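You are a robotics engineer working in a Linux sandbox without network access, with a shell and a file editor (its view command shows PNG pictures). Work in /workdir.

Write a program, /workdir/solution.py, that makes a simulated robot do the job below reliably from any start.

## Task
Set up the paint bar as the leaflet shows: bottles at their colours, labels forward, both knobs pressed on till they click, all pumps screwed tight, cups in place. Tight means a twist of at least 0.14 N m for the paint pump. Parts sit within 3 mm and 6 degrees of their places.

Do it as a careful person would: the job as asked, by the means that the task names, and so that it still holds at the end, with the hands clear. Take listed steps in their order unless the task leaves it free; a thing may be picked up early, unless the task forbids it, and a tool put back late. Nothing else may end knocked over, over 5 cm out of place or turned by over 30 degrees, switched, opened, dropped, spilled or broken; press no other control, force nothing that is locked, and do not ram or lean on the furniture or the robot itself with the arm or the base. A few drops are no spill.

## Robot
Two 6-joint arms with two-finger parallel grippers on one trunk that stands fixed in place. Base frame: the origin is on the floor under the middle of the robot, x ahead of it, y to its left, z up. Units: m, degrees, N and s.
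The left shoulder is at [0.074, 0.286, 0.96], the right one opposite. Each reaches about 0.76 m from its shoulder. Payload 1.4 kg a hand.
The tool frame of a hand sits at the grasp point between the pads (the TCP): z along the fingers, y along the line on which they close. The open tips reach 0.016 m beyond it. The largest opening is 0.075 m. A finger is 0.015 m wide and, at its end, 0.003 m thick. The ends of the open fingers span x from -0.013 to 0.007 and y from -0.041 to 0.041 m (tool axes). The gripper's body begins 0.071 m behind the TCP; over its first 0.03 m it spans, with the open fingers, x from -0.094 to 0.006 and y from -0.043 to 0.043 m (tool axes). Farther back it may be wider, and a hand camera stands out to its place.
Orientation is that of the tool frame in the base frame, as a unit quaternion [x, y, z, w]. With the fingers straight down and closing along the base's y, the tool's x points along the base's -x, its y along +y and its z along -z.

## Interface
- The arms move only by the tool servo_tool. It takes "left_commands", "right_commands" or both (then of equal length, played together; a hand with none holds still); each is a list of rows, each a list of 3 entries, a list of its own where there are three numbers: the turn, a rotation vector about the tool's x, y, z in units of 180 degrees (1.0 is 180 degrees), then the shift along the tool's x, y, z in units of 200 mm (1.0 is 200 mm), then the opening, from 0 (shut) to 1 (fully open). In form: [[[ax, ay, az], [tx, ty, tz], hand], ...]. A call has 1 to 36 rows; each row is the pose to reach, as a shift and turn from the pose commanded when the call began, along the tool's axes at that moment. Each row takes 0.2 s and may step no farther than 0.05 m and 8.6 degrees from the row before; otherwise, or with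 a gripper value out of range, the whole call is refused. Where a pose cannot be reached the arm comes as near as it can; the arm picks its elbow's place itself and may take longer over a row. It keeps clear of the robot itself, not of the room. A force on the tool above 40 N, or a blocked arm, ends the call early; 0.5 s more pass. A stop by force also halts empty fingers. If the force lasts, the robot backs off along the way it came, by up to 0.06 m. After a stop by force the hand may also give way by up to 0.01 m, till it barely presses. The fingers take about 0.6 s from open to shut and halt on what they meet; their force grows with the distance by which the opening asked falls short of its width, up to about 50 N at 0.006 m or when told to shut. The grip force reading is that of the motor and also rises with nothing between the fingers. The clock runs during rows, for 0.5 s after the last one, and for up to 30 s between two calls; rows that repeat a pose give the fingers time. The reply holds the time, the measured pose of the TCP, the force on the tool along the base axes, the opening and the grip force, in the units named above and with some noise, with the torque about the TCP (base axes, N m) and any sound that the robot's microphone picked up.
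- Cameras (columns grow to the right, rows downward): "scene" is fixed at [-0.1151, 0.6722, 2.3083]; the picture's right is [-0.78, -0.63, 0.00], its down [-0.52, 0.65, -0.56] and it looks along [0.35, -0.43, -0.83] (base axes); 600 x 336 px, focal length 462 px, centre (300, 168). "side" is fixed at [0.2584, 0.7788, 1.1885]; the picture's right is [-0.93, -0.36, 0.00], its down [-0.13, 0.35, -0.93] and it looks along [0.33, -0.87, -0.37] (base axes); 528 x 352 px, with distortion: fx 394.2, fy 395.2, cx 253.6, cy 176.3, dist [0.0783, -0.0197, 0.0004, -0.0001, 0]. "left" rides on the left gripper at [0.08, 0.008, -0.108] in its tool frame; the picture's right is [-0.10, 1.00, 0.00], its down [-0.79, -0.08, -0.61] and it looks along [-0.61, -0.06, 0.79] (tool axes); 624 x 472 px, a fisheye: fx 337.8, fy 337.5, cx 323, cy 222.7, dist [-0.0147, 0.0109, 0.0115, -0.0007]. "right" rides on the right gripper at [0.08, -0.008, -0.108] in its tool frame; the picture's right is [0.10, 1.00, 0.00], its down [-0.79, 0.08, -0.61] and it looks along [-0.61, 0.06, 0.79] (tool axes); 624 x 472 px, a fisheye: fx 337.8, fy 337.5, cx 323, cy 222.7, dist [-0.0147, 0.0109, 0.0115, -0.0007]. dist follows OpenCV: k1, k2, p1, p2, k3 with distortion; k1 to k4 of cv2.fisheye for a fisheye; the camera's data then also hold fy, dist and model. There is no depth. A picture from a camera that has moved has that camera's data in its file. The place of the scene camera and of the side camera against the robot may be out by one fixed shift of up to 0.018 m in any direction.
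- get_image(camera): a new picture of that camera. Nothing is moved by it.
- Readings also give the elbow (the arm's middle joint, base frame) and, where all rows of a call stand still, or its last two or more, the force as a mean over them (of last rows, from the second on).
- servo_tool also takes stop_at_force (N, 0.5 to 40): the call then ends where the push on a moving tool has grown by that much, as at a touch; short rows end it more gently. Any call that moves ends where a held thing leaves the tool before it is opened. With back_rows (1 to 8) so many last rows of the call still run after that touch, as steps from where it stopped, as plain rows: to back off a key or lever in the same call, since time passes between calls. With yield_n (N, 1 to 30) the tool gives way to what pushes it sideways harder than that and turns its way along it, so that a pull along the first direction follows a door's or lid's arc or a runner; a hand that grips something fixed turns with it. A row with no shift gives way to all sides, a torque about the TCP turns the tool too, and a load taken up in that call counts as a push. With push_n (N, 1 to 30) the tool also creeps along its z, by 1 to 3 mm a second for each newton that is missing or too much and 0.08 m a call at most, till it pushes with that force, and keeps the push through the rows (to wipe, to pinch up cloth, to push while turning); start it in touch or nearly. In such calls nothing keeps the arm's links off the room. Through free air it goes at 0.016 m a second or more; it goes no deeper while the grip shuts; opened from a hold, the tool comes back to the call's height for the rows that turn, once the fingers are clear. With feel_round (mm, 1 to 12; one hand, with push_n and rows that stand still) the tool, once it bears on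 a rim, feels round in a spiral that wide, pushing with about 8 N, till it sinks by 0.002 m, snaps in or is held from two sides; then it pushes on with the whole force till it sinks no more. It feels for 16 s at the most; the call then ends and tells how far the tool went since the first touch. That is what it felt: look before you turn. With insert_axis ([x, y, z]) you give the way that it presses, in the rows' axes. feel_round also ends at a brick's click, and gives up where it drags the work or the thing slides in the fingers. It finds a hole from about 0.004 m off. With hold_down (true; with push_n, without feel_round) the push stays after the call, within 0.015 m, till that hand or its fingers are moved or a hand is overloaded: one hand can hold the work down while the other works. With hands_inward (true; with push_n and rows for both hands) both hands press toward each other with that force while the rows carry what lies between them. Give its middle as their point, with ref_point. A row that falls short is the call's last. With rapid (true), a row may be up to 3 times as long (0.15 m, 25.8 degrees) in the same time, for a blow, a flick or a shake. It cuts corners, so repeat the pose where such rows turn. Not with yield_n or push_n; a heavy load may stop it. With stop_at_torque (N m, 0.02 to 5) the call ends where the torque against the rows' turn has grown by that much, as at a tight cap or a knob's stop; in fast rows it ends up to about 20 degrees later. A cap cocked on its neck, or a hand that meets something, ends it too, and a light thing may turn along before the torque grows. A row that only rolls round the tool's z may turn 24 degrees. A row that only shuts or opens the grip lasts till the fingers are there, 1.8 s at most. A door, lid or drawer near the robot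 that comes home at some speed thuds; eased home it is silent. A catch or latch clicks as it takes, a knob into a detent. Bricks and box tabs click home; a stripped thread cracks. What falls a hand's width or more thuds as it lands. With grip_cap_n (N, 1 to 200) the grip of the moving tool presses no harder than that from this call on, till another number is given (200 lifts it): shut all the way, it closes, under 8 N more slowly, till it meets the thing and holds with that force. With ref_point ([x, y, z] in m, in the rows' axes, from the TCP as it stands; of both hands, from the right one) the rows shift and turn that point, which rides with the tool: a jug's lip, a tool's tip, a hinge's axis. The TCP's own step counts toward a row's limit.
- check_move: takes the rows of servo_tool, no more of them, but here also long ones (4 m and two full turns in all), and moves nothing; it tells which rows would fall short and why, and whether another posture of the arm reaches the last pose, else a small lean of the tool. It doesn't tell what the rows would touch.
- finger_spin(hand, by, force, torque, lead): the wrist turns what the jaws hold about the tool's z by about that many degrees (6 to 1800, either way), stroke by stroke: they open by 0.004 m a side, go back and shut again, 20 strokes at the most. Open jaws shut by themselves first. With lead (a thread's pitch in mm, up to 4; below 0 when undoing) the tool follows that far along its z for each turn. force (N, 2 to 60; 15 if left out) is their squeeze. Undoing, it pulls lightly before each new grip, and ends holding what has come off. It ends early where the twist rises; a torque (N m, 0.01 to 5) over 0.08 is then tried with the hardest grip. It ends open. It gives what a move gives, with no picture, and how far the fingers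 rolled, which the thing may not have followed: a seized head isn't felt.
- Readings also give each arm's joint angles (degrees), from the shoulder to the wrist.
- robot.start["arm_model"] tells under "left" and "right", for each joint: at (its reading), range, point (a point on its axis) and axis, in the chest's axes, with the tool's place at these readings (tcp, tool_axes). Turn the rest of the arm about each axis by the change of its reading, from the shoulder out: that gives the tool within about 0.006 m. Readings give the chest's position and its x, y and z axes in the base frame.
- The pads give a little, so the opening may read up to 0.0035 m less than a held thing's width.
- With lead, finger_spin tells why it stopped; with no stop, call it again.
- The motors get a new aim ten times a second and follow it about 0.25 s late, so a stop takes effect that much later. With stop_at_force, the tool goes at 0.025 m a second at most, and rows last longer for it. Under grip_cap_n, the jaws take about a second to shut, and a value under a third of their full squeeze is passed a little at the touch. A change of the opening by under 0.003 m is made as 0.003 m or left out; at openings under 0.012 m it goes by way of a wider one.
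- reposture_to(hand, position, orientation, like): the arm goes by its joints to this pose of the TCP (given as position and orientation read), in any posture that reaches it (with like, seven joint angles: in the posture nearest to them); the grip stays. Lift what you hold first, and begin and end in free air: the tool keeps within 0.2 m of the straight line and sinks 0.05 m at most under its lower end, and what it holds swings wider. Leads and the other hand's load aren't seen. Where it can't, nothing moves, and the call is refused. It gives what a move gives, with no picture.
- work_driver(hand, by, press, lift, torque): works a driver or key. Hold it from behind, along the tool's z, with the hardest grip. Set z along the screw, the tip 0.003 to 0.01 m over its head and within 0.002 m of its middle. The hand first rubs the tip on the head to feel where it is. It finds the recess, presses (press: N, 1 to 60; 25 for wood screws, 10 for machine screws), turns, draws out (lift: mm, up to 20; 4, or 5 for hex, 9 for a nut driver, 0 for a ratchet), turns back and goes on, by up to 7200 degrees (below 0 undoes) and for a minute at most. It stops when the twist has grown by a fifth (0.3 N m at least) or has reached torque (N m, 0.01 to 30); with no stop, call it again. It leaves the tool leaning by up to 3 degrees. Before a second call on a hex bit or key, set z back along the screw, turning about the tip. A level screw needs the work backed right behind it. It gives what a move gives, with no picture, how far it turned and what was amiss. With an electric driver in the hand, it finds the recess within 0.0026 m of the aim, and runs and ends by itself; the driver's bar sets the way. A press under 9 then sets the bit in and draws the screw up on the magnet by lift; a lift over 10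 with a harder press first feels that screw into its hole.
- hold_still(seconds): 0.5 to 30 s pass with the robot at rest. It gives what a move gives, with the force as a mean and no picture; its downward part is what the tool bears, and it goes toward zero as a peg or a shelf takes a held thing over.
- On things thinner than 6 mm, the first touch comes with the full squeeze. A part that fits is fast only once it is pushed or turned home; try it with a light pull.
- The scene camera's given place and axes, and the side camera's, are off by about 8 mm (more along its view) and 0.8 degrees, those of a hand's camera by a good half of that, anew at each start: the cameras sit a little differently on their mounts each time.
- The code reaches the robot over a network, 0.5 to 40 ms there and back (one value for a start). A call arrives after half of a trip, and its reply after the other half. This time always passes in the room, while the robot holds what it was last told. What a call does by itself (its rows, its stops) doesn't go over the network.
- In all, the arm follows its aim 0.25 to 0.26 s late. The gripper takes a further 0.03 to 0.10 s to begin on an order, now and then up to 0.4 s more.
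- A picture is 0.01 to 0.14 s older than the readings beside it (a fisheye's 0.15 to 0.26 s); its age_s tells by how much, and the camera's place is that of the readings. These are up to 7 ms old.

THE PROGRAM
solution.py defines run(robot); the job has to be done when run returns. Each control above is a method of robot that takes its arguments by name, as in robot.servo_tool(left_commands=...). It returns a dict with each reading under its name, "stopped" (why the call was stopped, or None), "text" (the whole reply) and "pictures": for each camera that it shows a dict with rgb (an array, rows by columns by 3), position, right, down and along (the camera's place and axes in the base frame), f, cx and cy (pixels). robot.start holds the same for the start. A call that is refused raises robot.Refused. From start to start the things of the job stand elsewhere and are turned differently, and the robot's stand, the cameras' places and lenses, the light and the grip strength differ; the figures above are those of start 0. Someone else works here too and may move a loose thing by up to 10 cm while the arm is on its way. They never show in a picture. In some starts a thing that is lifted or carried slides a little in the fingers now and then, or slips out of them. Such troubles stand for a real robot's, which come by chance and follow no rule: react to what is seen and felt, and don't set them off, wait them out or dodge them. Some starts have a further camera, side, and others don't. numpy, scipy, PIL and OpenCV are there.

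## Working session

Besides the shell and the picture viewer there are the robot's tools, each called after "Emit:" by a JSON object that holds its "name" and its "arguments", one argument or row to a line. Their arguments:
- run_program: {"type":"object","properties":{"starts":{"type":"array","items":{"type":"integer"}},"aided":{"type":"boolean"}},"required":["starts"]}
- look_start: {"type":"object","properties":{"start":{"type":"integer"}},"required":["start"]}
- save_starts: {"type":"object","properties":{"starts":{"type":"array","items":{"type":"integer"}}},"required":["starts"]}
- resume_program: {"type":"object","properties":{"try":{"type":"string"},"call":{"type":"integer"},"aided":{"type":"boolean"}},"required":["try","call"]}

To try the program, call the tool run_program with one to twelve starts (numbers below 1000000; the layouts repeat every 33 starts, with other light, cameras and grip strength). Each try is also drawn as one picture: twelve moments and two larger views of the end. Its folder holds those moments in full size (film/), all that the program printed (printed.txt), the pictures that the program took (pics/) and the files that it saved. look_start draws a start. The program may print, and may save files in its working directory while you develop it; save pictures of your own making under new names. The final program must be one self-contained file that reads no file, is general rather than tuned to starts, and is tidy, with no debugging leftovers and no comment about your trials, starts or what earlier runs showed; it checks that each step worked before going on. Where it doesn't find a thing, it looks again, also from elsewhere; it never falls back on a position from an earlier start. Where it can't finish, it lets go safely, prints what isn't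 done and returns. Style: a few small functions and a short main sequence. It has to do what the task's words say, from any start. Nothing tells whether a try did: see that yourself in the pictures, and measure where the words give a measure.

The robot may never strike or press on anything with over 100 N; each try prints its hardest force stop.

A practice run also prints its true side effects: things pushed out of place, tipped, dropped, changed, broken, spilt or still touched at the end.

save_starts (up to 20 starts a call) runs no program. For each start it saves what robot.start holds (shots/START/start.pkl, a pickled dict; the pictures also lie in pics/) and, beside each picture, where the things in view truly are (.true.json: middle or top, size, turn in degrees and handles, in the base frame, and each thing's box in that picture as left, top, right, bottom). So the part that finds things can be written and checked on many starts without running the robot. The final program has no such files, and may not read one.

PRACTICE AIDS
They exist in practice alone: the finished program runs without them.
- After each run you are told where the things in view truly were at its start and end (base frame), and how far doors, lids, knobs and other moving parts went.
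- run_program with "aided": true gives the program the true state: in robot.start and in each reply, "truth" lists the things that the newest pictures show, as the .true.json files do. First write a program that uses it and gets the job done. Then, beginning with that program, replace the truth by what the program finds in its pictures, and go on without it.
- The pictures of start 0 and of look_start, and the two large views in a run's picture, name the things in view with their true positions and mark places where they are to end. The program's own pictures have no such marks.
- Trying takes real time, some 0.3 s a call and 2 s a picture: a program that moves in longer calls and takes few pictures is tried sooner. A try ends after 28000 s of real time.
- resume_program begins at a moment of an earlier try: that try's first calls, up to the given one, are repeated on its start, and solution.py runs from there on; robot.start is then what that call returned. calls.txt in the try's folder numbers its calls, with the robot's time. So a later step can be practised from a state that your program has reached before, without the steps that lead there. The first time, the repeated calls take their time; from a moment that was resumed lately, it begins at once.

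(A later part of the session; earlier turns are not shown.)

```bash
cd /workdir; cat src/55_arm.py; cat src/68_seats.py
```

```text
# ---------------------------------------------------------------- driving an arm

WIDEST = 0.075
BACK_OFF = at(z=-0.04)


class Trouble(Exception):
    """A step went wrong; it may be tried again."""


class NoWay(Trouble):
    """A move was not begun."""


def read_tool(reply, side):
    return pose(Rotation.from_quat(reply[side + "_orientation"]).as_matrix(), reply[side + "_position"])


def read_camera(picture):
    return pose(np.transpose([picture["right"], picture["down"], picture["along"]]), picture["position"])


# The joints are springs (N m per radian) with friction: each trails its order by a slack that builds up over a short way.
# The shoulder's slack grows with the weight on it.
STIFFNESS = np.array([80, 80, 75, 10.5, 10, 10])
SLACK, SLACK_GAIN = rad([0.24, 0.2, 0.45, 0.42, 0.32, 0.34]), rad([0, 0.045, 0, 0, 0, 0])
SLACK_WAY = rad([0.25, 0.08, 0.07, 0.11, 0.19, 0.15])


def trail(slack, move, most):
    full = most * np.sign(move)
    return full + (slack - full) * np.exp(-abs(move) / SLACK_WAY)


class Arm:
    """Poses are true poses in the room; q are joint angles as the arm reads them.
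    The order last given is q plus the slack, the flex under the load's weight and the press, and a trim."""

    def __init__(self, robot, belief, side):
        self.robot, self.side, self.opening, self.tables, self.heard = robot, side, WIDEST, [], []
        self.load, self.hold, self.stops = None, None, np.zeros((0, 6))
        reading = read_tool(robot.start, side)
        self.mount = inv(reading) @ read_camera(robot.start["pictures"][side])
        self.joints = Joints(belief, side, inverse(side, reading))
        self.camera = Frame(belief, self.joints, self.mount, spread(0.3, 4))
        self.order, self.slack, self.trim = self.joints.q, np.zeros(6), np.zeros(6)
        self.read(robot.start)

    @property
    def pose(self):
        return self.joints.pose

    def as_held(self):
        """The grip on the load as it is seen to be."""
        grip = self.hold.copy()
        grip["pose"] = inv(self.load.local)
        return grip

    def read(self, reply):
        self.reply, self.width = reply, reply[self.side + "_width"]
        self.force = np.array(reply.get(self.side + "_mean force", reply[self.side + "_contact_force"]))
        self.joints.stand_at(inverse(self.side, read_tool(reply, self.side)))
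        self.heard.append(str(reply.get("heard")))

    def balls(self, q=None, width=None):
        q, width = self.joints.q if q is None else q, self.width if width is None else width
        centres, radii = arm_balls(self.side, q + self.joints.bias, width)
        return apply(self.joints.foot, centres), radii

    def flex(self, qs, push=None, spot=None):
        """How far the orders must lead the joints to bear the load, and to push with a force at a spot of the tool."""
        axes, points, tools = chain(self.side, qs)
        middle = apply(self.load.local, self.load.shape.centre) if self.load else np.zeros(3)
        forces = [(middle, UP * self.load.kind.weight if self.load else 0 * UP), (middle if spot is None else spot, 0 * UP if push is None else push)]
        return sum(np.cross(axes, apply(tools, where)[..., None, :] - points) @ force for where, force in forces) / STIFFNESS

    def most_slack(self, q):
        return SLACK + SLACK_GAIN * abs(weight_torques(self.side, q))

    def twist(self, point):
        """The torque on the hand about an upright axis through a point."""
        return self.reply[self.side + "_ft_torque"][2] + np.cross(self.pose[:3, 3] - point, self.force)[2]

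    def play(self, orders, **options):
        """Runs one row for each order."""
        steps = inv(forward(self.side, self.order)) @ forward(self.side, orders)
        rows = [[(rotvec(step) / np.pi).tolist(), (step[:3, 3] / 0.2).tolist(), self.opening / WIDEST] for step in steps]
        try:
            self.read(self.robot.servo_tool(**{self.side + "_commands": rows}, **options))
        except self.robot.Refused as refusal:
            raise Trouble(f"a move was refused ({refusal})") from None
        self.order = orders[-1]
        if self.reply["stopped"]:
            self.take_stop(self.reply["stopped"])

    def take_stop(self, reason):
        """A stop sets the order to the place reached. It is harmless if the arm only lagged at the end of a long reach."""
        q, aim = self.joints.q, self.order - self.slack - self.trim - self.flex(self.order)
        sag = self.flex(q) * ("left the tool" not in reason)
        self.slack, self.trim = -np.clip(sag, -self.most_slack(q), self.most_slack(q)), np.zeros(6)
        self.order = q + sag + self.slack
        if "blocked" not in reason or norm(gap(*forward(self.side, [q, aim]))[3:]) > 0.05 or norm(self.force) > 12:
            raise Trouble(f"the {self.side} arm was {reason}")

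    def pause(self, rows=1, **options):
        self.play([self.order] * rows, **options)

    def reaches(self, qs):
        return self.joints.room(qs) > min(-rad(1.5), self.joints.room(self.joints.q) - 0.01)

    def follow(self, path, pace=0.04, push=None, spot=None):
        """Goes along a dense path, at most the pace (m) a row, starting and stopping gently.
        With a push (N) it is in touch with something; else it goes through free air."""
        if not self.reaches(path).all():
            raise Trouble(f"the {self.side} arm cannot reach")
        while len(path):
            slacks, most = [self.slack], self.most_slack(path[-1])
            for move in np.diff(np.r_[[self.joints.q], path], axis=0):
                slacks.append(trail(slacks[-1], move, most))
            orders = np.r_[[self.order], path + slacks[1:] + self.flex(path, push, spot) + self.trim]
            steps = gap(*forward(self.side, [orders[:-1], orders[1:]]))
            way = np.r_[0, np.cumsum(np.maximum(norm(steps[:, :3], axis=1) / min(rad(8), 4 * pace), norm(steps[:, 3:], axis=1) / pace) + 1e-9)]
            end = max(np.searchsorted(way, 22, "right") - 1, 1)
            time = np.linspace(0, 1, min(int(1.3 * way[end]) + 2, 35))[1:]
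            marks = way[end] * (time - 0.3 * np.sin(2 * np.pi * time) / (2 * np.pi))
            self.slack = slacks[end]
            rows = np.transpose([np.interp(np.r_[0, marks, way[end]], way, joint) for joint in orders.T])
            self.play(rows[1:])
            if push is None and not self.reply["stopped"]:
                self.review(rows, path[end - 1])
            path = path[end:]

    def review(self, rows, aim):
        """After rows meant for free air: goes back along them if the arm has met something, else learns from them."""
        weight, q = self.load.kind.weight if self.load else 0.0, self.joints.q
        resisted = (norm(self.force + UP * weight) - weight / 2) * (norm(gap(*forward(self.side, [q, aim]))[3:]) > 0.004)
        if resisted > 7:
            self.play(rows[max(norm(rows - q, axis=1).argmin() - 2, 0):][::-1])
            raise Trouble(f"the {self.side} arm has met something")
        if resisted < 4.5:
            self.learn(aim - q, self.most_slack(q))

    def learn(self, short, most):
        """Puts down what a move fell short by to slack, then to trim, and the rest to a misjudged order."""
        slack = np.clip(self.slack + 0.77 * short, -most, most)
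        trim, bound = self.trim + short + self.slack - slack, most + 0.4 * abs(self.flex(self.joints.q))
        self.slack, self.trim = slack, np.clip(trim, -bound, bound)
        self.order = self.order + self.trim - trim

    def line(self, T):
        """The path on which the tool goes straight to a pose."""
        step = gap(self.pose, T)
        return self.joints.solve(between(self.pose, T, np.linspace(0, 1, int(100 * norm(step[3:]) + 30 * norm(step[:3])) + 2)[1:]))

    def glide(self, T, pace=0.02, push=None, spot=None):
        self.follow(self.line(T), pace, push, spot)

    def back_off(self):
        """Draws the hand back along its fingers, as far as the joints allow."""
        path = self.line(self.pose @ BACK_OFF)
        self.follow(path[np.logical_and.accumulate(self.reaches(path))], 0.02)

    def miss(self, aim, point=(0, 0, 0)):
        """How far this point of the tool is from where the pose puts it; the height matters less."""
        return norm((apply(aim, point) - apply(self.pose, point)) * (1, 1, 0.55)) + 0.02 * norm(gap(self.pose, aim)[:3])

    def settle(self, aim, within, tries, point=(0, 0, 0)):
        for _ in range(tries):
            if self.miss(aim, point) > within:
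                self.glide(aim)

    def grip(self, opening, force=200):
        self.opening = np.clip(opening, 0, WIDEST)
        self.pause(grip_cap_n=force)

    def snap(self, picture=None):
        """A view of the hand's camera."""
        if picture is None:
            self.pause()
            picture = self.robot.get_image(camera=self.side)["pictures"][self.side]
            self.joints.stand_at(inverse(self.side, read_camera(picture) @ inv(self.mount)))
        view = View(picture, self.width, self.camera.local)
        if len(self.tables) < 9:
            self.tables.append(table_colour(view.rgb))
        view.arm, view.q, view.lag, view.camera = self, self.joints.q, self.joints.lag, self.camera.pose
        view.table = np.median(self.tables, 0)
        return view


# Where each thing belongs on the base: its poses there, the mouths that it passes on its way in, the highest first,
# and how far over its place it may be let go. A square thing is hooked in by a corner, and drawn aside with a force (N).
# A mouth tells how far over its place the thing is there, the point that enters first (from the thing's origin, in the
# base's axes), and the play.
Seat = namedtuple("Seat", "name poses mouths proud draw", defaults=[0.0042, 0.0])
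Mouth = namedtuple("Mouth", "rim foot play", defaults=[0.0015])
STATION_XS, POST_XS, BACK_Y, FRONT_Y = (np.array(mm) / 1e3 for mm in (STATIONS, POSTS, BACK_ROW, FRONT_ROW))
SEATS = (
    *[Seat(colour, at([x], BACK_Y, 0.008), [Mouth(0.016, (0.024, -0.024, 0))], 0.0053, 1.0) for colour, x in zip(COLOURS, STATION_XS)],
    Seat("plate", at(0, BACK_Y, 0.1175) @ turns(2), [Mouth(0.0335, (0, 0, 0))], 0.011),
    *[Seat("knob", at(x, BACK_Y, 0.1415) @ turns(36), [Mouth(0.024, (0, 0, -0.0145))], 0.008) for x in POST_XS],
    *[Seat("pump", at(x, BACK_Y, 0.1447) @ turns(36), [Mouth(0.107, (0, 0, -0.1075), 0.004), Mouth(0.0085, (0, 0, -0.009))]) for x in STATION_XS],
    Seat("rail", at(0, FRONT_Y, 0.018) @ turns(2), [Mouth(0.006, (0.13, -0.023, 0))], draw=2.5),
    *[Seat("cup", at(x, FRONT_Y, 0.023) @ turns(12), [Mouth(0.011, (0, 0, 0))], 0.009) for x in STATION_XS[::-1]],
)
PARTS = {seat.name for seat in SEATS}
```

```bash
cd /workdir; cat src/70_planning.py
```

```text
# ---------------------------------------------------------------- planning

Plan = namedtuple("Plan", "cost arm grip place")
NO_PLAN = Plan(np.inf, None, None, None)


def strain(arm, qs):
    """A cost for coming near the joints' ends, and for leaning far out."""
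    room = arm.joints.room(qs)
    return np.where(room > rad(3), 0.12 / np.maximum(room, 0.01) + 2 * np.maximum(qs[..., 1] - rad(48), 0), np.inf)


def tightness(arm, solids, qs, widths):
    """A cost for coming near the solids; the finger tips may come nearest. The narrowest ways are a last resort."""
    centres, radii = arm.balls(qs, widths)
    allowance = np.minimum(0.002 + 0.11 * norm(centres[..., :1, :] - centres, axis=-1), 0.018)
    allowance[..., len(FINGER_BALLS):2 * len(FINGER_BALLS)] = allowance[..., :len(FINGER_BALLS)]
    share = (clearance(solids, centres, radii) / allowance).min(-1)
    return np.where(share > 0.15, 1 / np.clip(share, 0.15, 2) + 5 * (share < 0.4), np.inf)


def rate(world, arm, thing, places, grips, lift, enough=150):
    """What it costs to take or put the thing at each place with each grip: (places, grips).
    The likeliest grips are rated first, till enough good ones are found."""
    tools, solids = places[:, None] @ grips["pose"], world.obstacles(thing, *world.arms)
    widths = np.stack([grips[key] for key in ("opening", "opening", "width", "width")], 1)

    def postures(pairs):
        T = tools[tuple(pairs.T)]
        return arm.joints.solve(np.stack([T, T @ BACK_OFF, shifted(T, UP * lift), shifted(T, UP * lift / 2)], 1))

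    outermost = hand_balls(grips["opening"])[:, OUTERMOST]
    lowest = ((outermost[..., :3] * tools[..., None, 2, :3]).sum(-1) - outermost[..., 3]).min(-1) + tools[..., 2, 3]
    pairs = np.argwhere((lowest > TABLE) & (arm.joints.room(arm.joints.solve(tools)) > 0))
    qs, (strains, rated) = postures(pairs), np.full((2, len(places), len(grips)), np.inf)
    strains[tuple(pairs.T)] = strain(arm, qs).max(-1) + np.where(abs(qs - qs[:, :1]).max((-1, -2)) < 1, 0, np.inf)
    pairs = np.stack(np.broadcast_arrays(np.arange(len(places)), np.argsort(strains + grips["cost"], 1).T), -1).reshape(-1, 2)
    pairs = pairs[np.isfinite(strains[tuple(pairs.T)])]
    for _ in range(20):
        part, pairs = np.split(pairs[(rated < 6).sum(1)[pairs[:, 0]] < max(enough / len(places), 4)], [300])
        if len(part):
            rated[tuple(part.T)] = strains[tuple(part.T)] + tightness(arm, solids, postures(part), widths[part[:, 1]]).max(-1)
    return rated


def pick_lift(thing):
    """How far a thing is raised straight up: a pump that hangs must clear its hole."""
    if thing.name == "pump" and lean(thing.pose) < 1:
        return 0.125
    return 0.01 if thing.name in ("pump", "knob") else 0.03


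def own_costs(world, grips):
    """After a setback chance has a say, so that the same grip is not tried over and over."""
    return grips["cost"] + 0.7 * min(world.setbacks, 3) * world.rng.random(len(grips))


def taking_costs(world, arm, thing, grips):
    """Grips cost more if they swing the thing down onto the table, or are like those already tried in this step."""
    taken = as_taken(grips)
    swung = thing.pose @ taken["pose"] @ inv(grips["pose"])
    sunk = TABLE - (swung[:, 2, :3] @ thing.shape.skin[::7].T).min(1) - swung[:, 2, 3]
    tried = sum(norm((thing.pose @ grips["pose"] - tool)[:, :3] * (1, 1, 1, 20), axis=(1, 2)) < 0.7 for tool in world.tried)
    return rate(world, arm, thing, thing.pose[None], taken, pick_lift(thing))[0] + own_costs(world, grips) + 150 * sunk.clip(0) + 2.5 * tried


def ways_to_lay(thing, strict):
    """How a thing may be put down. One that lies keeps the same side up.
    A pump lies with its spout aside, but unless this is strict, it may be laid so that it rolls over."""
    roll = np.arctan2(thing.pose[2, 1], -thing.pose[2, 0])
    if thing.name == "pump":
        return lying(0) @ at(yaw=rad([-61, 61, np.sign(roll) * np.clip(abs(deg(roll)), 61, 120)] if strict else np.arange(61, 300, 17)))
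    if lean(thing.pose) < 0.5:
        return np.array([group[0] for group in thing.kind.rests])
    rolls = at(yaw=[np.round(roll / rad(90)) * rad(90) if thing.name in COLOURS else roll]) if lean(thing.pose) < 2.5 else turns(4)
    return np.concatenate([group[0] @ rolls for group in thing.kind.rests + thing.kind.fallen[:1]])


def free_places(world, thing, keep_out=(), strict=True, count=1500, tries=15000):
    """Random poses in which the thing could rest on the table or a tray, well clear of the others."""
    rng, shape, middle, rests = world.rng, thing.shape, world.base.pose[1, 3], ways_to_lay(thing, strict)
    yaws = np.where(rng.random(tries) < 0.25, rng.choice((0, np.pi), tries), rng.uniform(-np.pi, np.pi, tries))
    places = at(world.edge + rng.uniform(0.04, 0.32, tries), middle + rng.uniform(-0.5, 0.5, tries), 0, yaws) @ rng.choice(rests, tries)
    skins = apply(places, shape.skin[::1 + len(shape.skin) // 40])
    floors = world.floor(np.concatenate([skins + (x, y, 0) for x, y in ((0.012, 0.012), (-0.012, -0.012))], 1))
    level = (np.ptp(floors, axis=1) == 0) & (skins[..., 0].min(1) > world.edge + 0.02) & (abs(skins[..., 1] - middle).max(1) < 0.52)
    places = shifted(places[level], np.outer(floors[level, 0] - apply(places[level], shape.skin)[..., 2].min(1), UP))
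    solids = world.solids(thing, *world.arms, *world.named("left tray", "right tray"))
    return places[clearance([*solids, *keep_out], apply(places, shape.skin[::1 + len(shape.skin) // 60])).min(1) > 0.018][:count]


def best_of(costs, count):
    return np.argsort(costs)[:min(count, np.isfinite(costs).sum())]


def assorted(world, costs, count):
    """So many of the cheaper choices, but not all alike."""
    return best_of(costs + np.where(costs > np.sort(costs)[:count // 3].max(), world.rng.uniform(0, 2.5, len(costs)), 0), count)


def plans(world, thing, places, lift, final):
    """The best way to bring the thing to each of the places in one go."""
    found = [Plan(np.inf, None, None, place) for place in places]
    for arm in world.arms:
        grips = GRIPS[thing.name][GRIPS[thing.name]["final"] >= final]
        taking = taking_costs(world, arm, thing, grips)
        if len(some := assorted(world, taking, 150 if final else 45)):
            costs = rate(world, arm, thing, places, grips[some], lift) + taking[some]
            found = [Plan(row.min(), arm, grips[some[row.argmin()]], old.place) if row.min() < old.cost else old
                     for row, old in zip(costs, found)]
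    return found


def prospects(world, thing, places, goals, lift, final):
    """What it would cost to bring the thing to a goal from each of the places. A poor place counts by how like a good one it is."""
    onward, grips = np.full(len(places), 20.0), GRIPS[thing.name][GRIPS[thing.name]["final"] >= final]
    for arm in world.arms:
        putting = rate(world, arm, thing, goals, grips, lift, 1500).min(0) + grips["cost"]
        if len(some := assorted(world, putting, 300)) > 2:
            onward = np.minimum(onward, np.sort(rate(world, arm, thing, places, grips[some], 0.03) + putting[some], 1)[:, 2])
    poses = (places[:, :3] * (1, 0, 3, 10)).reshape(len(places), -1)
    return np.minimum(onward, (onward + 6 + cdist(poses, poses)).min(1))


def plan_move(world, thing, seats, lift, fair):
    """The best way to bring the thing to one of its seats or, if that costs more than is fair, to a place from
    which it can get there. Tells also whether it is the former."""
    direct = min(plans(world, thing, seats, lift, True), key=lambda plan: plan.cost)
    if direct.cost < fair:
        return direct, True
    free = free_places(world, thing)
    steps = sorted(plans(world, thing, free, 0.03, False), key=lambda plan: (not plan.arm, plan.cost > 7))
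    steps = steps[:240] + steps[240:][-80:]
    if not any(plan.arm for plan in steps):
        return direct, True
    places, standing = np.array([plan.place for plan in steps]), free[lean(free) < 0.5]
    totals = prospects(world, thing, places, seats[::1 + len(seats) // 12], lift, True)
    if thing.name in TOPPLING and lean(thing.pose) > 0.5 and len(standing):
        totals = np.minimum(totals, 3 + prospects(world, thing, places, standing[:40], 0.03, False))
    totals += [max(plan.cost / 2, 1.5 * plan.cost - 7) for plan in steps]
    return (direct, True) if direct.cost < totals.min() + 1 else (steps[totals.argmin()], False)


def plan_stroke(world, thing, grips, way, lift):
    """The grip with which the thing can be moved farthest along a way from where it is, and that part of the way."""
    best = NO_PLAN
    for arm in world.arms:
        some = grips[assorted(world, rate(world, arm, thing, thing.pose[None], grips, lift)[0] + grips["cost"], 60)]
        shut = some.copy()
        shut["opening"] = some["width"]
        ending, passing = (rate(world, arm, thing, way, each, 0.01, np.inf) for each in (some, shut))
        passing[1:][abs(np.diff(arm.joints.solve(way[:, None] @ some["pose"]), axis=0)).max(-1) > 0.4] = np.inf
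        fits = np.logical_and.accumulate(passing < 4) & (ending < 4)
        costs = np.where(fits, np.arange(len(way))[::-1, None] + own_costs(world, some) + ending + ending[0], np.inf)[1:]
        if costs.size and costs.min() < best.cost:
            last, grip = np.unravel_index(costs.argmin(), costs.shape)
            best = Plan(costs.min(), arm, some[grip], way[:last + 2])
    return best


class Router:
    """Finds a way for an arm between two postures, by straight legs between a few stops; with a load, in the given grip."""

    def __init__(self, world, arm, ends, load, grip):
        self.arm, self.rng, self.solids = arm, world.rng, world.obstacles(arm, load)
        self.ends, self.edge, self.load, self.grip = np.array(ends), world.edge, load, grip
        self.level = load and load.name not in ("knob", "pump") and lean(self.carried(self.ends)).max() < 0.5
        self.end_centres, radii = self.balls(self.ends)
        self.end_room = clearance(self.solids, self.end_centres, radii)

    def carried(self, qs):
        return self.arm.joints.place(qs) @ inv(self.grip["pose"])

    def upright(self, qs):
        """The nearest joint readings at which the load does not lean."""
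        axis = self.carried(qs)[..., :3, 2]
        turn = unit(np.cross(axis, UP)) * np.arccos(np.clip(axis[..., 2:], -1, 1))
        return self.arm.joints.solve(nudged(self.arm.joints.place(qs), np.concatenate([turn, 0 * turn], -1)))

    def balls(self, qs):
        if not self.load:
            return self.arm.balls(qs)
        (centres, radii), skin = self.arm.balls(qs, self.grip["width"]), self.load.shape.skin[::1 + len(self.load.shape.skin) // 90]
        return np.concatenate([centres, apply(self.carried(qs), skin)], 1), np.r_[radii, 0 * skin[:, 0]]

    def free(self, qs):
        """Whether the postures keep a margin, which may shrink towards what the two ends have."""
        centres, radii = self.balls(qs)
        near_ends = np.minimum(0.7 * self.end_room, self.end_room - 0.002) + 7 * self.margin * norm(centres[:, None] - self.end_centres, axis=-1)
        fits = (clearance(self.solids, centres, radii) > np.minimum(near_ends.min(1), self.margin)).all(1)
        return fits & (self.arm.joints.room(qs) > min(rad(1), self.arm.joints.room(self.ends).min() - 0.01))

    def leg(self, a, b):
        path = np.linspace(a, b, int(abs(b - a) @ (30, 30, 22, 14, 10, 8)) + 3)
        if self.level:
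            level, shares = self.upright(path), np.linspace(0, 1, len(path))[:, None]
            path = level + (1 - shares) * (a - level[0]) + shares * (b - level[-1])
        if abs(np.diff(path, axis=0)).max() < 0.25 and self.free(path[::4]).all() and self.free(path).all():
            return path[1:]

    def stops(self, count):
        """The two ends, postures raised and drawn back from them, such postures at random in between, and the arm's last stops."""
        def raised(qs, up, back):
            tools = self.arm.joints.place(qs)
            inward = unit((shoulder(self.arm.side) - tools[:, :3, 3]) * (1, 1, 0))
            return shifted(tools, UP * up + inward * back)

        near = [raised(self.ends, up, back) for up in (0.04, 0.08, 0.13) for back in (0, up / 2)]
        near += [self.arm.joints.place(self.ends) @ at(z=-back) for back in (0.04, 0.09)]
        near += [shifted(raised(self.ends, 0.015, 0), aside) for aside in self.rng.normal(size=(count // 12, 3)) * (0.06, 0.06, 0)]
        shares, scatter, up, back = self.rng.uniform((-0.3, 0.02, -0.05, -0.05), (1.3, 0.6, 0.28, 0.15), (count, 1, 4)).transpose(2, 0, 1)
        drawn = self.ends[0] + shares.clip(0, 1) * (self.ends[1] - self.ends[0]) + self.rng.normal(size=(count, 6)) * scatter ** 2
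        qs = np.r_[self.arm.joints.solve(np.concatenate([*near, raised(drawn, up.clip(0), back.clip(0))])), self.arm.stops]
        qs = self.upright(qs) if self.level else qs
        return np.r_[self.ends, qs[self.free(qs)]]

    def risks(self, qs):
        """A load is best carried low, and over the table."""
        if not self.load:
            return np.zeros(len(qs))
        x, _, z = apply(self.carried(qs), self.load.shape.centre).T
        return 10 * (z - z[:2].min()).clip(0) + 40 * (self.edge + 0.04 - x).clip(0)

    def route(self):
        for count, self.margin, power in ((30, 0.022, 1.1), (120, 0.018, 1.4), (180, 0.011, 2), (360, 0.006, 2)):
            stops, legs = self.stops(max(count, 120) if self.load else count), {}
            lengths = cdist(*[stops * (3, 3, 2, 1.5, 1, 1)] * 2) ** power * (1 + np.add.outer(*[self.risks(stops)] * 2)) + 0.6
            for _ in range(4 * max(count, len(stops))):
                before, way = dijkstra(lengths, indices=1, return_predecessors=True)[1], [0]
                while before[way[-1]] >= 0:
                    way.append(before[way[-1]])
                pairs = list(zip(way, way[1:]))
                for pair in pairs:
                    if pair not in legs:
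                        legs[pair] = self.leg(*stops[list(pair)])
                    if legs[pair] is None:
                        lengths[pair] = np.inf
                        lengths[[k for k in pair if k > 1]] *= 1.04
                        lengths = np.maximum(lengths, lengths.T)
                        break
                else:
                    if pairs:
                        self.arm.stops = np.r_[stops[way[1:-1]], self.arm.stops][:12]
                        return [legs[pair] for pair in pairs]
                    break


def leaves_room(world, arm, qs, other_qs):
    """Whether the postures keep clear of the room and of the other arm in its postures, truly and as the robot reads them."""
    other = world.other(arm)
    truly = [(Balls(*other.balls(q)), np.eye(4)) for q in other_qs] + world.obstacles(*world.arms)
    read = [(Balls(*arm_balls(other.side, q, other.width)), np.eye(4)) for q in other_qs]
    return np.minimum(clearance(truly, *arm.balls(qs)), clearance(read, *arm_balls(arm.side, qs, arm.width))).min(1) > 0.026


def viewpoints(world, arm, points, solids, liking, other_qs):
    """Joint readings from which the arm's camera sees the points well, the best first.
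    liking(sights, distances) gives a cost for the directions and lengths of the lines of sight."""
    azimuth, tilt, roll, distance = grid(rad(np.arange(0, 360, 20)), rad([0, 20, 40, 60]), rad(np.arange(-90, 91, 45)), (0.17, 0.22, 0.28, 0.36))
    tools = tool_pose(np.zeros(3), azimuth, tilt, roll)
    sights = tools[:, :3, :3] @ unit(np.array([-0.25, 0, 1]))
    eyes = points.mean(0) - distance[:, None] * sights
    qs = arm.joints.solve(shifted(tools, eyes - apply(tools, arm.camera.local[:3, 3])))
    costs = 0.3 * strain(arm, qs) + liking(sights, distance) + 0.05 * norm(qs - arm.joints.q, axis=1)
    some = best_of(costs, 400)
    some = some[leaves_room(world, arm, qs[some], [world.other(arm).joints.q, *other_qs])][:40]
    hidden = np.array([1 - unhidden(eyes[k], points, solids).mean() for k in some])
    return qs[some[np.argsort(costs[some] + 4 * hidden)]]
```

```bash
cd /workdir; cat src/60_world.py; cat src/75_looking.py
```

```text
# ---------------------------------------------------------------- the world as the robot knows it

class Thing(Frame):
    def __init__(self, belief, name, T, cov):
        super().__init__(belief, None, T, cov)
        self.name, self.kind, self.shape = name, KINDS[name], KINDS[name].shape
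        self.signs, self.missed, self.lost = np.zeros(len(SIGNS[name][0]) if name in SIGNS else 1), False, False
        self.fast = False

    @property
    def middle(self):
        return apply(self.pose, self.shape.centre)

    def play(self, slip):
        """The doubt that comes of a slip by so many millimetres: any way in a hand, else on its floor."""
        half, axes = self.shape.half, np.kron(np.eye(2), self.pose[:3, :3])
        if isinstance(self.parent, Joints) or self.name in ("knob", "pump") or self.name in PARTS and lean(self.pose) > 0.5:
            return axes @ spread(slip * np.minimum(0.04 / np.sqrt(half @ half - half ** 2), 1), slip) @ axes.T
        return spread(slip * min(0.04 / norm(half), 1) * np.array([0.1, 0.1, 1]), slip * np.array([1, 1, 0.1]))

    def proved_by(self, found):
        """Less proof is asked of a thing that is felt between the fingers."""
        proof = self.kind.proof * (0.8 if isinstance(self.parent, Joints) else 1)
        return found.count and found.support > proof + 0.5 / np.sqrt(found.count)

    def read_signs(self, view, others):
        """Gathers signs of which way round it lies."""
        if self.name in SIGNS:
            ways, signs = SIGNS[self.name]
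            self.signs = self.signs + signs(view, self.pose @ ways, others)

    @property
    def doubtful_faces(self):
        """While it is not clear which way round it lies: the sides from which that can be seen."""
        if self.name not in SIGNS:
            return np.zeros((0, 3))
        likely = SIGNS[self.name][0][self.signs > self.signs.max() - 0.5]
        return (self.pose @ likely)[:, :3, :3] @ FACES[self.name] if np.ptp(likely, axis=0).max() > 0.9 else np.zeros((0, 3))

    def trust(self, most):
        """Lets the signs gathered so far count this much at most."""
        self.signs = self.signs * most / max(self.signs.max(), most)

    def orient(self):
        """Takes the likeliest way round."""
        if best := np.argmax(self.signs):
            self.local, self.signs = self.local @ SIGNS[self.name][0][best], np.roll(self.signs, -best)


class World:
    def __init__(self, robot):
        self.belief, self.known, self.edge, self.rng = Belief(), [], 0.2, np.random.default_rng(0)
        self.base, self.surveys, self.setbacks, self.leads, self.tried = None, 0, 0, [], []
        self.arms = [Arm(robot, self.belief, side) for side in SIDES]
        for arm in self.arms:
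            self.gauge_fingers(arm.snap(robot.start["pictures"][arm.side]))

    @property
    def things(self):
        """The things whose places are known."""
        return [each for each in self.known if not each.lost and not (each.parent and each.parent is self.base and self.base.lost)]

    def riders(self, name):
        """The shapes that go along with a thing of this kind, and their poses on it."""
        return [(each.shape, each.local) for each in self.known if name == "base" and each.parent and each.parent is self.base]

    def named(self, *names):
        return [thing for thing in self.things if thing.name in names]

    def other(self, arm):
        return self.arms[arm is self.arms[0]]

    def solids(self, *without):
        """Shapes and poses of the things and arms."""
        return [(each.shape, each.pose) for each in self.things if each not in without] + [
            (Balls(*arm.balls()), np.eye(4)) for arm in self.arms if arm not in without]

    def obstacles(self, *without):
        """While a tall thing may stand anywhere, the table counts as being as high as that."""
        top = TABLE if len(self.named("base", *COLOURS)) == 5 else 0.9
        return self.solids(*without) + [(TRUNK, np.eye(4)), (TABLE_TOP, at(self.edge, 0, top))]

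    def floor(self, points):
        """The height of the tray or table under the points."""
        trays = [(abs(apply(inv(tray.pose), points)[..., :2]) < TRAY.half[:2]).all(-1) for tray in self.named("left tray", "right tray")]
        return np.where(np.any(trays, 0), TRAY_TOP, TABLE)

    def snap(self, arm):
        view = arm.snap()
        view.screens = self.solids(arm, *self.things)
        return view

    def gauge_fingers(self, view):
        """Learns from a view where the fingers are against the camera."""
        arm = view.arm
        view.camera, free, view.free = arm.camera.pose, view.free, np.ones_like(view.free)
        slope = arm.joints.slope(arm.pose[:3, 3]) - arm.camera.slope(arm.pose[:3, 3])
        doubt = self.belief.doubt(slope) + spread(0.05, 0.2)
        self.belief.absorb(slope, doubt, fit(view, Fingers(arm.width), arm.pose, doubt))
        view.free = free

    def match(self, view, thing, slips=(0,)):
        """Fits a thing to a view, and corrects all that is believed if it is there.
        With slips, it is tried whether it fits better for having moved by about so many millimetres."""
        eye = view.arm.camera
        view.camera = eye.pose
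        slope = thing.slope(thing.pose[:3, 3]) - eye.slope(thing.pose[:3, 3])
        depth = np.r_[0, 0, 0, thing.middle - eye.pose[:3, 3]] * 0.00025 / np.median(thing.shape.half)
        doubt = self.belief.doubt(slope) + spread(0.04, 0.15) + np.outer(depth, depth)
        others = view.screens + self.solids(thing, *self.arms)
        fits = [fit(view, thing.shape, thing.pose, doubt + thing.play(slip), others) for slip in slips]
        best = np.argmax([each.support - (0.04 + 0.2 / np.sqrt(each.count + 1) + 2 / (each.count + 1)) * rank for rank, each in enumerate(fits)])
        if thing.proved_by(fits[best]):
            thing.loosen(thing.play(slips[best]))
            self.belief.absorb(slope, doubt + thing.play(slips[best]), fits[best])
            view.camera = eye.pose
            thing.read_signs(view, others)
        return fits[best]

    def ground(self, thing):
        """Takes it that a thing which seems to sink into the floor, or to float just over it, rests on it."""
        for _ in range(2):
            points = apply(thing.pose, thing.shape.skin)
            heights = points[:, 2] - self.floor(points)
            if heights.min() < 0.002:
                slope, weights = thing.slope(points[heights.argmin()]), np.eye(6)[5] / 0.0005 ** 2
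                self.belief.absorb(slope, self.belief.doubt(slope), Fit(None, np.diag(weights), -weights * heights.min(), 1, 1))

    def look(self, arm, *things):
        """Takes a picture and fits these things to it, then the other parts near by. Gives those that it proves."""
        view, near = self.snap(arm), arm.camera.pose[:3, 3]
        others = [each for each in self.named(*PARTS) if each not in things and norm(each.middle - near) < (0.3 if each.parent else 0.4)]
        proved = []
        for thing in (*things, *others):
            found = self.match(view, thing, (0,) if thing not in things else (0, 2) if thing.parent is self.base else (0, 3, 10))
            if thing.proved_by(found):
                proved.append(thing)
            if found.count > 25:
                thing.missed = found.support < 0.6 * thing.kind.proof
        return proved

    def recall(self, views, things=()):
        """Goes through earlier views again, with what has been learnt since. Gives the fits."""
        fits = []
        for view in views:
            joints = view.arm.joints
            now = joints.q, joints.lag
            joints.stand_at(view.q, view.lag)
            fits += [self.match(view, thing, (0, 3)) for thing in things]
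            view.camera, eye = view.arm.camera.pose, view.arm.camera.pose[:3, 3]
            view.doubt = self.belief.doubt(view.arm.camera.slope(eye) - sum(base.slope(eye) for base in self.named("base")))
            joints.stand_at(*now)
        return fits

    def best_views(self, views, shape, T, others, count):
        """The views that show most of a shape, nearness counted in."""
        points = apply(T, shape.skin[::1 + len(shape.skin) // 24])
        worths = [view.sees(points, view.screens + others).mean() / norm(view.camera[:3, 3] - points.mean(0)) ** 2 for view in views]
        return [views[k] for k in np.argsort(worths)[:-count - 1:-1] if worths[k] > 1]

    def weigh(self, views, name, T):
        """Refines a hunch in the views that show it best. Gives the evidence for it, its pose and doubt."""
        kind, others, evidence = KINDS[name], self.solids(*self.arms), 0.0
        shift, turn, tilt = 6 + 60 * norm(kind.shape.half), 3 + 0.2 / norm(kind.shape.half), slant(name, T)
        if name in COLOURS and not perched(name, T):
            T = shifted(T, UP * (self.floor(T[:3, 3]) - apply(T, kind.shape.skin)[:, 2].min()))
        trial = Thing(Belief(), name, T, spread((tilt, tilt, turn), (shift, shift, min(4, 2 * tilt + 0.2))))
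        for rank, view in enumerate(self.best_views(views, kind.shape, T, others, 4)):
            lever = np.eye(6)
            lever[3:, :3] = np.cross(np.eye(3), T[:3, 3] - view.camera[:3, 3]).T
            doubt = trial.belief.cov + lever @ view.doubt @ lever.T + spread(0.1, 0.5)
            riders = [(shape, trial.pose @ local) for shape, local in self.riders(name)]
            found = fit(view, kind.shape, trial.pose, doubt, view.screens + others + riders)
            if trial.proved_by(found):
                trial.belief.absorb(np.eye(6), doubt, found)
            evidence += (found.support - kind.proof) * np.sqrt(found.count)
            if rank and evidence < 0:
                break
        return evidence, trial.pose, trial.belief.cov

    def lost(self, name):
        return [each for each in self.known if each.name == name and each.lost]

    def guesses(self, views, name, spots, count):
        """Poses to try for a missing thing. One that was lost may still be there, or have fallen over or onto something."""
        kind, lost = KINDS[name], self.lost(name)
        groups = [(rests, spots) for rests in kind.rests + kind.fallen * bool(lost)]
        if lost and name in PARTS:
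            near = spots[cdist(spots, [each.middle[:2] for each in lost]).min(1) < 0.16]
            groups += [(shifted(rests, UP * height), near) for rests, _ in groups for height in PERCHES]
        return [each.pose for each in lost] + [T for group in groups for T in hunches(views, name, *group, count, self.riders(name))]

    def verdicts(self, views, name, guesses):
        """The guesses weighed, the best first, but for those that run into known things."""
        shape = KINDS[name].shape
        weighed = [self.weigh(views, name, T) for T in guesses if self.vacant(shape, T, 0.008)]
        return sorted((each for each in weighed if self.vacant(shape, each[1], 0.004)), key=lambda each: -each[0])

    def search(self, views, name, area):
        """Adds the things of a kind that the views show within the area (x0, x1, y0, y1) and that are not known yet.
        If one is still missing, the best guesses and some blind spots are kept as leads."""
        kind, known = KINDS[name], -1
        while known < (known := len(self.named(name))) < kind.number:
            spots = np.stack(grid(np.arange(*area[:2], 0.005), np.arange(*area[2:], 0.005)), 1)
            for twin in self.named(name):
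                spots = spots[norm(spots - twin.pose[:2, 3], axis=1) > 0.022]
            for view in views if self.surveys else ():
                view.explain([(LIP if "tray" in each.name else each.shape, each.pose) for each in self.things if each is not self.base])
            verdicts = self.verdicts(views, name, self.guesses(views, name, spots, 3 + 2 * (kind.number - known)))
            if self.lost(name) and name in TOPPLING:
                end_for_end = pose(rot(0, np.pi), UP * kind.shape.solids[0].z1)
                verdicts += self.verdicts(views, name, [T @ end_for_end for _, T, _ in verdicts[:3]])
                verdicts.sort(key=lambda each: -each[0])
            for evidence, T, cov in verdicts:
                if len(self.named(name)) < kind.number and evidence > max(1.5, 0.7 * verdicts[0][0]) and self.vacant(kind.shape, T, 0.004):
                    self.adopt(views, name, T, 4 * cov)
            if known == len(self.named(name)) and name in PARTS:
                self.leads += [apply(T, kind.shape.skin) for _, T, _ in verdicts[:2]] + self.blind_spots(views, name, 2)

    def blind_spots(self, views, name, count):
        """Patches that the views show poorly, near where a thing of this kind was lost or is laid out."""
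        lost, others = self.lost(name), self.solids(*self.arms)
        home = lost[0].middle if lost else (0.55, self.base.pose[1, 3] + np.mean(KINDS[name].sides))
        points = np.c_[self.rng.normal((np.clip(home[0], 0.35, 0.65), home[1]), 0.1, (120, 2)), np.full(120, TRAY_TOP + 0.012)]
        points = points[(points[:, 0] > self.edge) & (points[:, 0] < 0.76) & (clearance(others, points) > 0.003)]
        worths = sum(view.sees(points, view.screens + others) / norm(view.camera[:3, 3] - points, axis=1) ** 4 for view in views)
        worst = distinct(pose(p=points), -worths, count, 0.15, 1)
        return [points[norm(points - points[k], axis=1) < 0.05] for k in worst]

    def adopt(self, views, name, T, cov):
        """Believes in a new thing, or in a lost one at its new place."""
        if not self.lost(name):
            self.known.append(Thing(self.belief, name, T, cov))
            self.known[-1].lost = True
        thing = min(self.lost(name), key=lambda each: norm(each.pose[:3, 3] - T[:3, 3]))
        thing.put(None, T, cov)
        thing.signs, thing.missed, thing.lost = 0 * thing.signs, False, False
        self.base = self.base or thing
        self.recall(self.best_views(views, thing.shape, T, self.solids(thing, *self.arms), 7), [thing])
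        thing.orient()
        if name in PARTS:
            self.ground(thing)
        thing.lost = not self.vacant(thing.shape, thing.pose, 0.006, thing)

    def verify(self, views, thing):
        """Gives a thing up for lost if views that should show it do not."""
        fits = self.recall(self.best_views(views, thing.shape, thing.pose, self.solids(thing, *self.arms), 4), [thing])
        thing.missed = False
        thing.lost = sum(each.count for each in fits) > 40 and sum((each.support - 0.8 * thing.kind.proof) * each.count for each in fits) < 0

    def vacant(self, shape, T, depth, itself=None):
        """Whether a shape would stand free of the known things, but for this depth."""
        cores = apply(T, np.array([np.r_[s.middle, (s.z0 + s.z1) / 2] for s in shape.solids]))
        points = np.r_[apply(T, shape.skin), cores]
        return all(thing.shape.distance(apply(inv(thing.pose), points)).min() > -depth
                   for thing in self.things if "tray" not in thing.name and thing.name != "rack" and itself not in (thing, thing.parent or thing))

    def find_all(self, views):
        """Checks what is known against a survey's views, and seeks what is missing.
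        The base comes first, for it tells where the cameras truly were."""
        self.leads = []
        for view in views:
            view.table = np.median(view.arm.tables, 0)
        self.recall(views)
        central = sorted(views, key=lambda view: norm(view.pixels(np.array([0.5, 0.0, TABLE])) - (320, 100)))
        for thing in self.named("base"):
            self.verify(views, thing)
        for view in central:
            self.search([view], "base", (0.25, 0.8, -0.4, 0.5))
        if not self.named("base"):
            raise Trouble("the base is not to be seen")
        self.recall(central, [self.base])
        self.recall(views)
        for thing in self.named(*PARTS):
            if not thing.parent:
                self.verify(views, thing)
        if not self.surveys:
            xs = np.arange(0.1, 0.5, 0.004)
            shares = agreement(views, np.stack(grid(xs, np.linspace(-0.5, 0.5, 60), [TABLE]), 1), PAINT["table"]).reshape(len(xs), -1).mean(1)
            self.edge = xs[np.argmax(shares > shares.max() / 2)]
        for name, kind in KINDS.items():
            if len(self.named(name)) < kind.number:
                self.recall(views)
                sides = (-0.7, 0.7) if self.surveys and name in PARTS else kind.sides
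                self.search(views, name, (self.edge, 0.85, *self.base.pose[1, 3] + np.array(sides)))
        self.surveys += 1


# ---------------------------------------------------------------- getting about and looking

# Postures from which the hands' cameras survey the table: azimuth, reach, height, tilt, roll. The last is for rest.
SURVEY = ((10, 0.27, 1.03, 14, -10), (-20, 0.27, 1.03, 14, 10), (-50, 0.27, 1.03, 14, -35), (-50, 0.4, 1.04, 25, -10),
          (-20, 0.4, 1.04, 25, -35), (10, 0.4, 1.04, 25, 25), (40, 0.4, 1.04, 25, 55), (40, 0.27, 1.03, 14, 20))


def posture(arm, azimuth, reach, height, tilt, roll):
    azimuth, roll = SIDES[arm.side] * rad([azimuth, roll])
    p = shoulder(arm.side) * (1, 1, 0) + (reach * np.cos(azimuth), reach * np.sin(azimuth), height)
    return inverse(arm.side, tool_pose(p, azimuth, rad(tilt), roll))


def travel(world, arm, goal):
    if abs(goal - arm.joints.q).max() < 0.02:
        return
    legs = Router(world, arm, (arm.joints.q, goal), arm.load, arm.load and arm.as_held()).route()
    if legs is None:
        raise NoWay(f"the {arm.side} arm finds no free way")
    for leg in legs:
        arm.follow(leg)


def park(world, *arms):
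    for arm in arms:
        if not arm.load:
            travel(world, arm, posture(arm, *SURVEY[-1]))


def set_fingers(world, arm, opening):
    """Opens or shuts the empty fingers, away from anything that they might touch."""
    if abs(opening - arm.opening) > 0.001:
        widths = np.linspace(arm.width, opening, 5)
        if clearance(world.obstacles(arm), *arm.balls(np.tile(arm.joints.q, (5, 1)), widths)).min() < 0.01:
            park(world, arm)
        arm.grip(opening)


def tour(world, arm):
    """Views of the table from the survey's postures, each time somewhat others."""
    set_fingers(world, arm, WIDEST)
    views = []
    for stop in SURVEY:
        varied = posture(arm, *stop + world.rng.uniform((-12, -0.02, -0.04, 0, -25), (12, 0.08, 0, 9, 25)))
        usual = not world.base or arm.joints.room(varied) < 0.05 or clearance(world.obstacles(arm), *arm.balls(varied)).min() < 0.02
        if go_to_any(world, arm, [posture(arm, *stop)] if usual else [varied, posture(arm, *stop)]):
            views.append(world.snap(arm))
    park(world, arm)
    return views


def survey(world):
    """Looks the table over and finds the things that are not known. Where one is missing, it looks at the likeliest places from close by."""
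    free = [arm for arm in world.arms if not arm.load]
    park(world, *free)
    views = [view for arm in world.arms for view in (tour(world, arm) if arm in free else [world.snap(arm)])]
    world.find_all(views)
    for _ in range(3):
        if not world.leads:
            return
        for points in world.leads[:6]:
            arm = free[-1] if points[0, 1] < 0 else free[0]
            side = unit(world.rng.normal(size=3) * 0.3 - UP)
            go_to_see(world, arm, points, world.solids(*world.arms), lambda sights, distances: 6 * distances - 2 * sights @ side)
            views.append(world.snap(arm))
            park(world, arm)
        world.find_all(views)


def go_to_any(world, arm, qs):
    """Goes to the first of the postures that it finds a way to. Tells whether it did."""
    for q in qs:
        try:
            travel(world, arm, q)
            return True
        except NoWay:
            continue
    return False


def go_to_see(world, arm, points, solids, liking, other_qs=()):
    go_to_any(world, arm, viewpoints(world, arm, points, solids, liking, other_qs)[:3])


def examine(world, thing):
    """Looks at a thing from close by, from further sides while it is not clear which way round it lies."""
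    arm = world.arms[int(thing.middle[1] < 0)]
    park(world, world.other(arm))
    earlier = np.zeros((1, 3))
    for _ in range(4):
        faces = thing.doubtful_faces

        def liking(sights, distances):
            return 6 * distances + np.maximum(sights @ earlier.T - 0.6, 0).max(1) * 5 + (3 * (sights @ faces.T).min(1) if len(faces) else 0)

        go_to_see(world, arm, apply(thing.pose, thing.shape.skin), world.solids(thing, *world.arms), liking)
        proved = thing in world.look(arm, thing)
        thing.orient()
        earlier = np.r_[earlier, [unit(thing.middle - arm.camera.pose[:3, 3])]]
        if proved and not len(thing.doubtful_faces):
            return


def watch(world, arm, points, tools, earlier):
    """Brings the other arm's camera to where it sees these points across the first one's line of sight and
    across the earlier ones, and leaves the first arm room for these poses."""
    watcher, eyes = world.other(arm), np.array([arm.camera.pose[:3, 3], *earlier])
    taken = unit((points.mean(0) - eyes) * (1, 1, 0.3))

    def liking(sights, distances):
        return 5 * distances + abs(sights @ taken.T) @ np.r_[0.8, np.full(len(earlier), 2)] + 3 * abs(sights[:, 2] + 0.7)

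    set_fingers(world, watcher, WIDEST)
    go_to_see(world, watcher, points, world.solids(watcher, arm.load, world.base), liking, arm.joints.solve(tools))
    return watcher.camera.pose[:3, 3]
```

```bash
cd /workdir/w; cat lg.sh; grep -n '^#' ../runs/024_start7/log.txt | grep -v 'look ' | awk -F: '$1>0' | cut -c1-210 | sed -n '30,120p'
```

```text
#!/bin/bash
# lg.sh run start from to
awk -v a=$3 -v b=$4 '{if ($1+0>0) n=$1+0; if (n>=a && n<=b) print}' /workdir/runs/$(printf %03d $((10#$1)))_start$2/log.txt | grep -v "rows=1  p" | grep -v " pic " | sed "s/servo_ //; s/left joints allow.*//; s/right joints allow.*//; s/ M=\[[^]]*\]/${M:+&}/; s/stop_at_force/saf/; s/  */ /g" | cut -c1-${W:-190}
352:#  DROP blue err=[ 54.5 225.1   0.9] 91.1 
353:#  SETBACK forced drop | _p < follow < _f < travel < insert < insert < install
354:#  [trouble273] call 273 t=384 cpu=57
412:#  missing []
434:#  take blue left cost 3.3 tilt 25 w 22 signs [ 0.   0.  -4.4 -1.7]
453:#  width 23.2 blue true [-56. 167.  56.] yaw 96 tilt 90 z [0.771, 0.821] | mine [-55.2 169.6  55.2] yaw 95.7 tilt 89.6
486:#  take blue left cost 1.7 tilt 30 w 22 signs [ 0.6  0.  -4.9 -2.6]
504:#  width 23.2 blue true [-489.  -59.   95.] yaw -177 tilt 0 z [0.766, 0.903] | mine [-491.   -60.5   95. ] yaw -176.5 tilt 0.7
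520:#  hook 0 [ 1.8 -0.8  8.4]
529:#  sits 0.4 blue true [99. 30. 76.] yaw -1 tilt 0 z [0.748, 0.884] | mine [99.4 30.4 76.3] yaw 0.0 tilt 0.3
535:#  sits 0.2
536:#  done blue true [99. 30. 76.] yaw -1 tilt 0 z [0.748, 0.884] | mine [99. 31. 76.] yaw -0.0 tilt 0.1
537:#  [blue3] call 424 t=626 cpu=99
538:#  take plate left cost 3.3 tilt 10 w 42 signs [0.]
556:#  SETBACK the left arm was stopped in row 4 (left hand): the held thing left the tool; the commanded pose is now the measured one | take_stop < play < _p < follow < _f < glide < take < take < take_for < fe
557:#  [trouble439] call 439 t=650 cpu=101
616:#  missing []
617:#  take plate left cost 4.1 tilt 20 w 42 signs [0.]
637:#  width 41.3 plate true [211.  38.  45.] yaw 89 tilt 0 z [0.78, 0.79] | mine [211.   39.2  46.1] yaw -91.3 tilt 0.5
654:#  dip [0. 0.] [-0.4  1.  -6.2]
662:#  sits 1.1 plate true [ -1.  30. 122.] yaw 0 tilt 0 z [0.858, 0.867] | mine [ -0.8  30.6 122.6] yaw 179.9 tilt 0.1
668:#  sits 1.0
669:#  done plate true [ -1.  30. 121.] yaw 0 tilt 0 z [0.857, 0.865] | mine [  0.   31.  121.5] yaw 180.0 tilt 0.1
670:#  [plate4] call 535 t=783 cpu=130
677:#  take knob left cost 3.9 tilt 8 w 18 signs [ 0.7 -0.1]
697:#  width 16.6 knob true [248. -21.  19.] yaw 160 tilt 91 z [0.746, 0.771] | mine [248.3 -21.2  18.4] yaw -113.0 tilt 93.3
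715:#  take knob left cost 3.0 tilt 40 w 18 signs [ 1.4 -0.2]
737:#  width 16.6 knob true [ 22. 115.  15.] yaw -95 tilt 90 z [0.742, 0.767] | mine [ 23.  115.3  16.4] yaw -165.7 tilt 87.2
768:#  dip [0. 0.] [ 0.6  1.7 -1.1]
772:#  dip [1.4 4.2] [ 1.4  5.4 -1.4]
778:#  dip [1.5 1.5] [ 0.8  3.  -1.2]
782:#  dip [ 0.3 -0.6] [-0.1 -1.  -7.5]
790:#  sits 0.1 knob true [-143.   32.  142.] yaw -173 tilt 2 z [0.867, 0.897] | mine [-143.2   31.   141.5] yaw 29.9 tilt 0.6
796:#  sits -0.0
813:#  press 8 [-0.9  0.3 -0.7] [-0.5  0.2 10.3] None
815:#  press 14 [-1.1  0.8 -1.3] [ 0.6 -1.5 15.7] None
817:#  press 20 [-1.1  1.  -2.8] [ 0.3 -0.1 20.6] snap
820:#  done knob true [-143.   32.  141.] yaw -173 tilt 0 z [0.866, 0.896] | mine [-143.3   30.7  141.4] yaw 30.0 tilt 0.2
821:#  [knob5] call 650 t=960 cpu=141
828:#  take knob right cost 6.6 tilt 3 w 18 signs [ 2.  -0.1]
846:#  width 16.8 knob true [-143.   32.  141.] yaw -173 tilt 0 z [0.866, 0.896] | mine [261.5  52.8  19.8] yaw -93.2 tilt 92.5
871:#  dip [0. 0.] [-0.1  2.1 -2.9]
876:#  dip [-0.3  2. ] [  0.3   1.5 -10.2]
884:#  sits 3.4 knob true [-143.   32.  141.] yaw -173 tilt 0 z [0.866, 0.896] | mine [143.   30.9 144.8] yaw 170.0 tilt 0.6
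890:#  sits 2.3
906:#  press 8 [-0.1  0.3 -1. ] [-0.8  0.6 10.7] None
908:#  press 14 [-0.   0.9 -2. ] [-0.1  0.  14.4] None
910:#  press 20 [-0.5  1.3 -3.1] [-0.9  0.1 21.5] None
912:#  press 25 [-2.4  2.2 -6.3] [-0.5 -1.2 25.9] snap
915:#  done knob true [-143.   32.  141.] yaw -173 tilt 0 z [0.866, 0.896] | mine [142.8  31.  141.4] yaw 170.0 tilt 0.1
916:#  [knob6] call 720 t=1060 cpu=145
923:#  take pump right cost 3.4 tilt 57 w 33 signs [ 3.4  2.2  0.4 -1.1]
944:#  width 31.7 pump true [376. 206. 167.] yaw 18 tilt 10 z [0.833, 0.981] | mine [383.7 192.5 172.7] yaw -61.9 tilt 20.5
958:#  SETBACK the pump is not to be seen over its seat | line_up < lower_in < insert < insert < install
959:#  [trouble753] call 753 t=1109 cpu=151
981:#  missing []
992:#  SETBACK the pump is not to be seen over its seat | line_up < lower_in < insert < insert < install
993:#  [trouble781] call 781 t=1142 cpu=156
1018:#  missing []
1036:#  take pump right cost 3.4 tilt 25 w 21 signs [ 5.5  5.4  0.5 -2.1]
1055:#  SETBACK the fingers missed the pump | shut < close_on < take < take < take_for < fetch < install
1056:#  [trouble833] call 833 t=1221 cpu=175
1110:#  missing []
1115:#  take pump right cost 2.9 tilt 24 w 12 signs [1.9 1.9 1.8 1.1]
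1133:#  width 11.4 pump true [440.  44.  22.] yaw -5 tilt 89 z [0.74, 0.785] | mine [439.   46.8  21.8] yaw -7.8 tilt 89.2
1151:#  take pump left cost 3.3 tilt 21 w 33 signs [ 2.1  1.9  1.1 -0.1]
1172:#  width 31.5 pump true [226. -29.  28.] yaw 13 tilt 90 z [0.747, 0.79] | mine [227.9 -27.   29.3] yaw 12.7 tilt 89.3
1189:#  dip [0. 0.] [ 0.4 -1.1 -8. ]
1200:#  dip [0. 0.] [-0.6  1.7 -0.3]
1205:#  dip [0.9 3.1] [-0.8  1.5 -8.7]
1213:#  sits 0.3 pump true [-104.   30.  109.] yaw -56 tilt 1 z [0.777, 0.921] | mine [-106.1   29.2  108.8] yaw -139.9 tilt 0.3
1219:#  sits -0.3
1239:#  stroke left 23 w 31.7 17.5 pump true [-103.   30.  109.] yaw -56 tilt 0 z [0.777, 0.92] | mine [-104.2   28.4  108.6] yaw -150.0 tilt 0.1
1241:#  turned 30 twist [0.02] [-1.1 -0.2  2.4] None
1243:#  turned 60 twist [0.03] [-1.2  0.3  1.4] None
1245:#  turned 90 twist [-0.02] [-0.8  0.5  3.5] None
1247:#  turned 120 twist [0.03] [1.4 0.  4. ] None
1249:#  turned 145 twist [0.04] [0.9 1.  3.1] None
1251:#  turned 170 twist [0.01] [1.7 0.1 3.2] None
1253:#  turned 195 twist [0.03] [0.9 1.1 2.8] None
1255:#  turned 220 twist [0.04] [ 0.5 -0.1  2.8] None
1272:#  stroke left 23 w 32.3 14.3 pump true [-94.  31. 107.] yaw 85 tilt 0 z [0.775, 0.918] | mine [-93.5  30.1 106.9] yaw -10.0 tilt 0.1
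1274:#  turned 30 twist [0.04] [-1.3 -0.4  1.4] None
1276:#  turned 60 twist [0.03] [-1.5 -1.6  0.2] None
1278:#  turned 90 twist [0.04] [-0.3 -0.7  2.1] None
1280:#  turned 120 twist [0.03] [0.1 0.  3.5] None
1282:#  turned 145 twist [0.02] [ 1.2 -0.1  3.3] None
1284:#  turned 170 twist [-0.0] [ 1.4 -0.5  1.9] None
1286:#  turned 195 twist [0.03] [1.9 0.2 3.1] None
1288:#  turned 220 twist [0.02] [1.2 0.  1.6] None
1303:#  stroke left 18 w 31.7 17.3 pump true [-103.   36.  105.] yaw -135 tilt 0 z [0.773, 0.916] | mine [-103.    35.5  104.9] yaw 130.0 tilt 0.1
```

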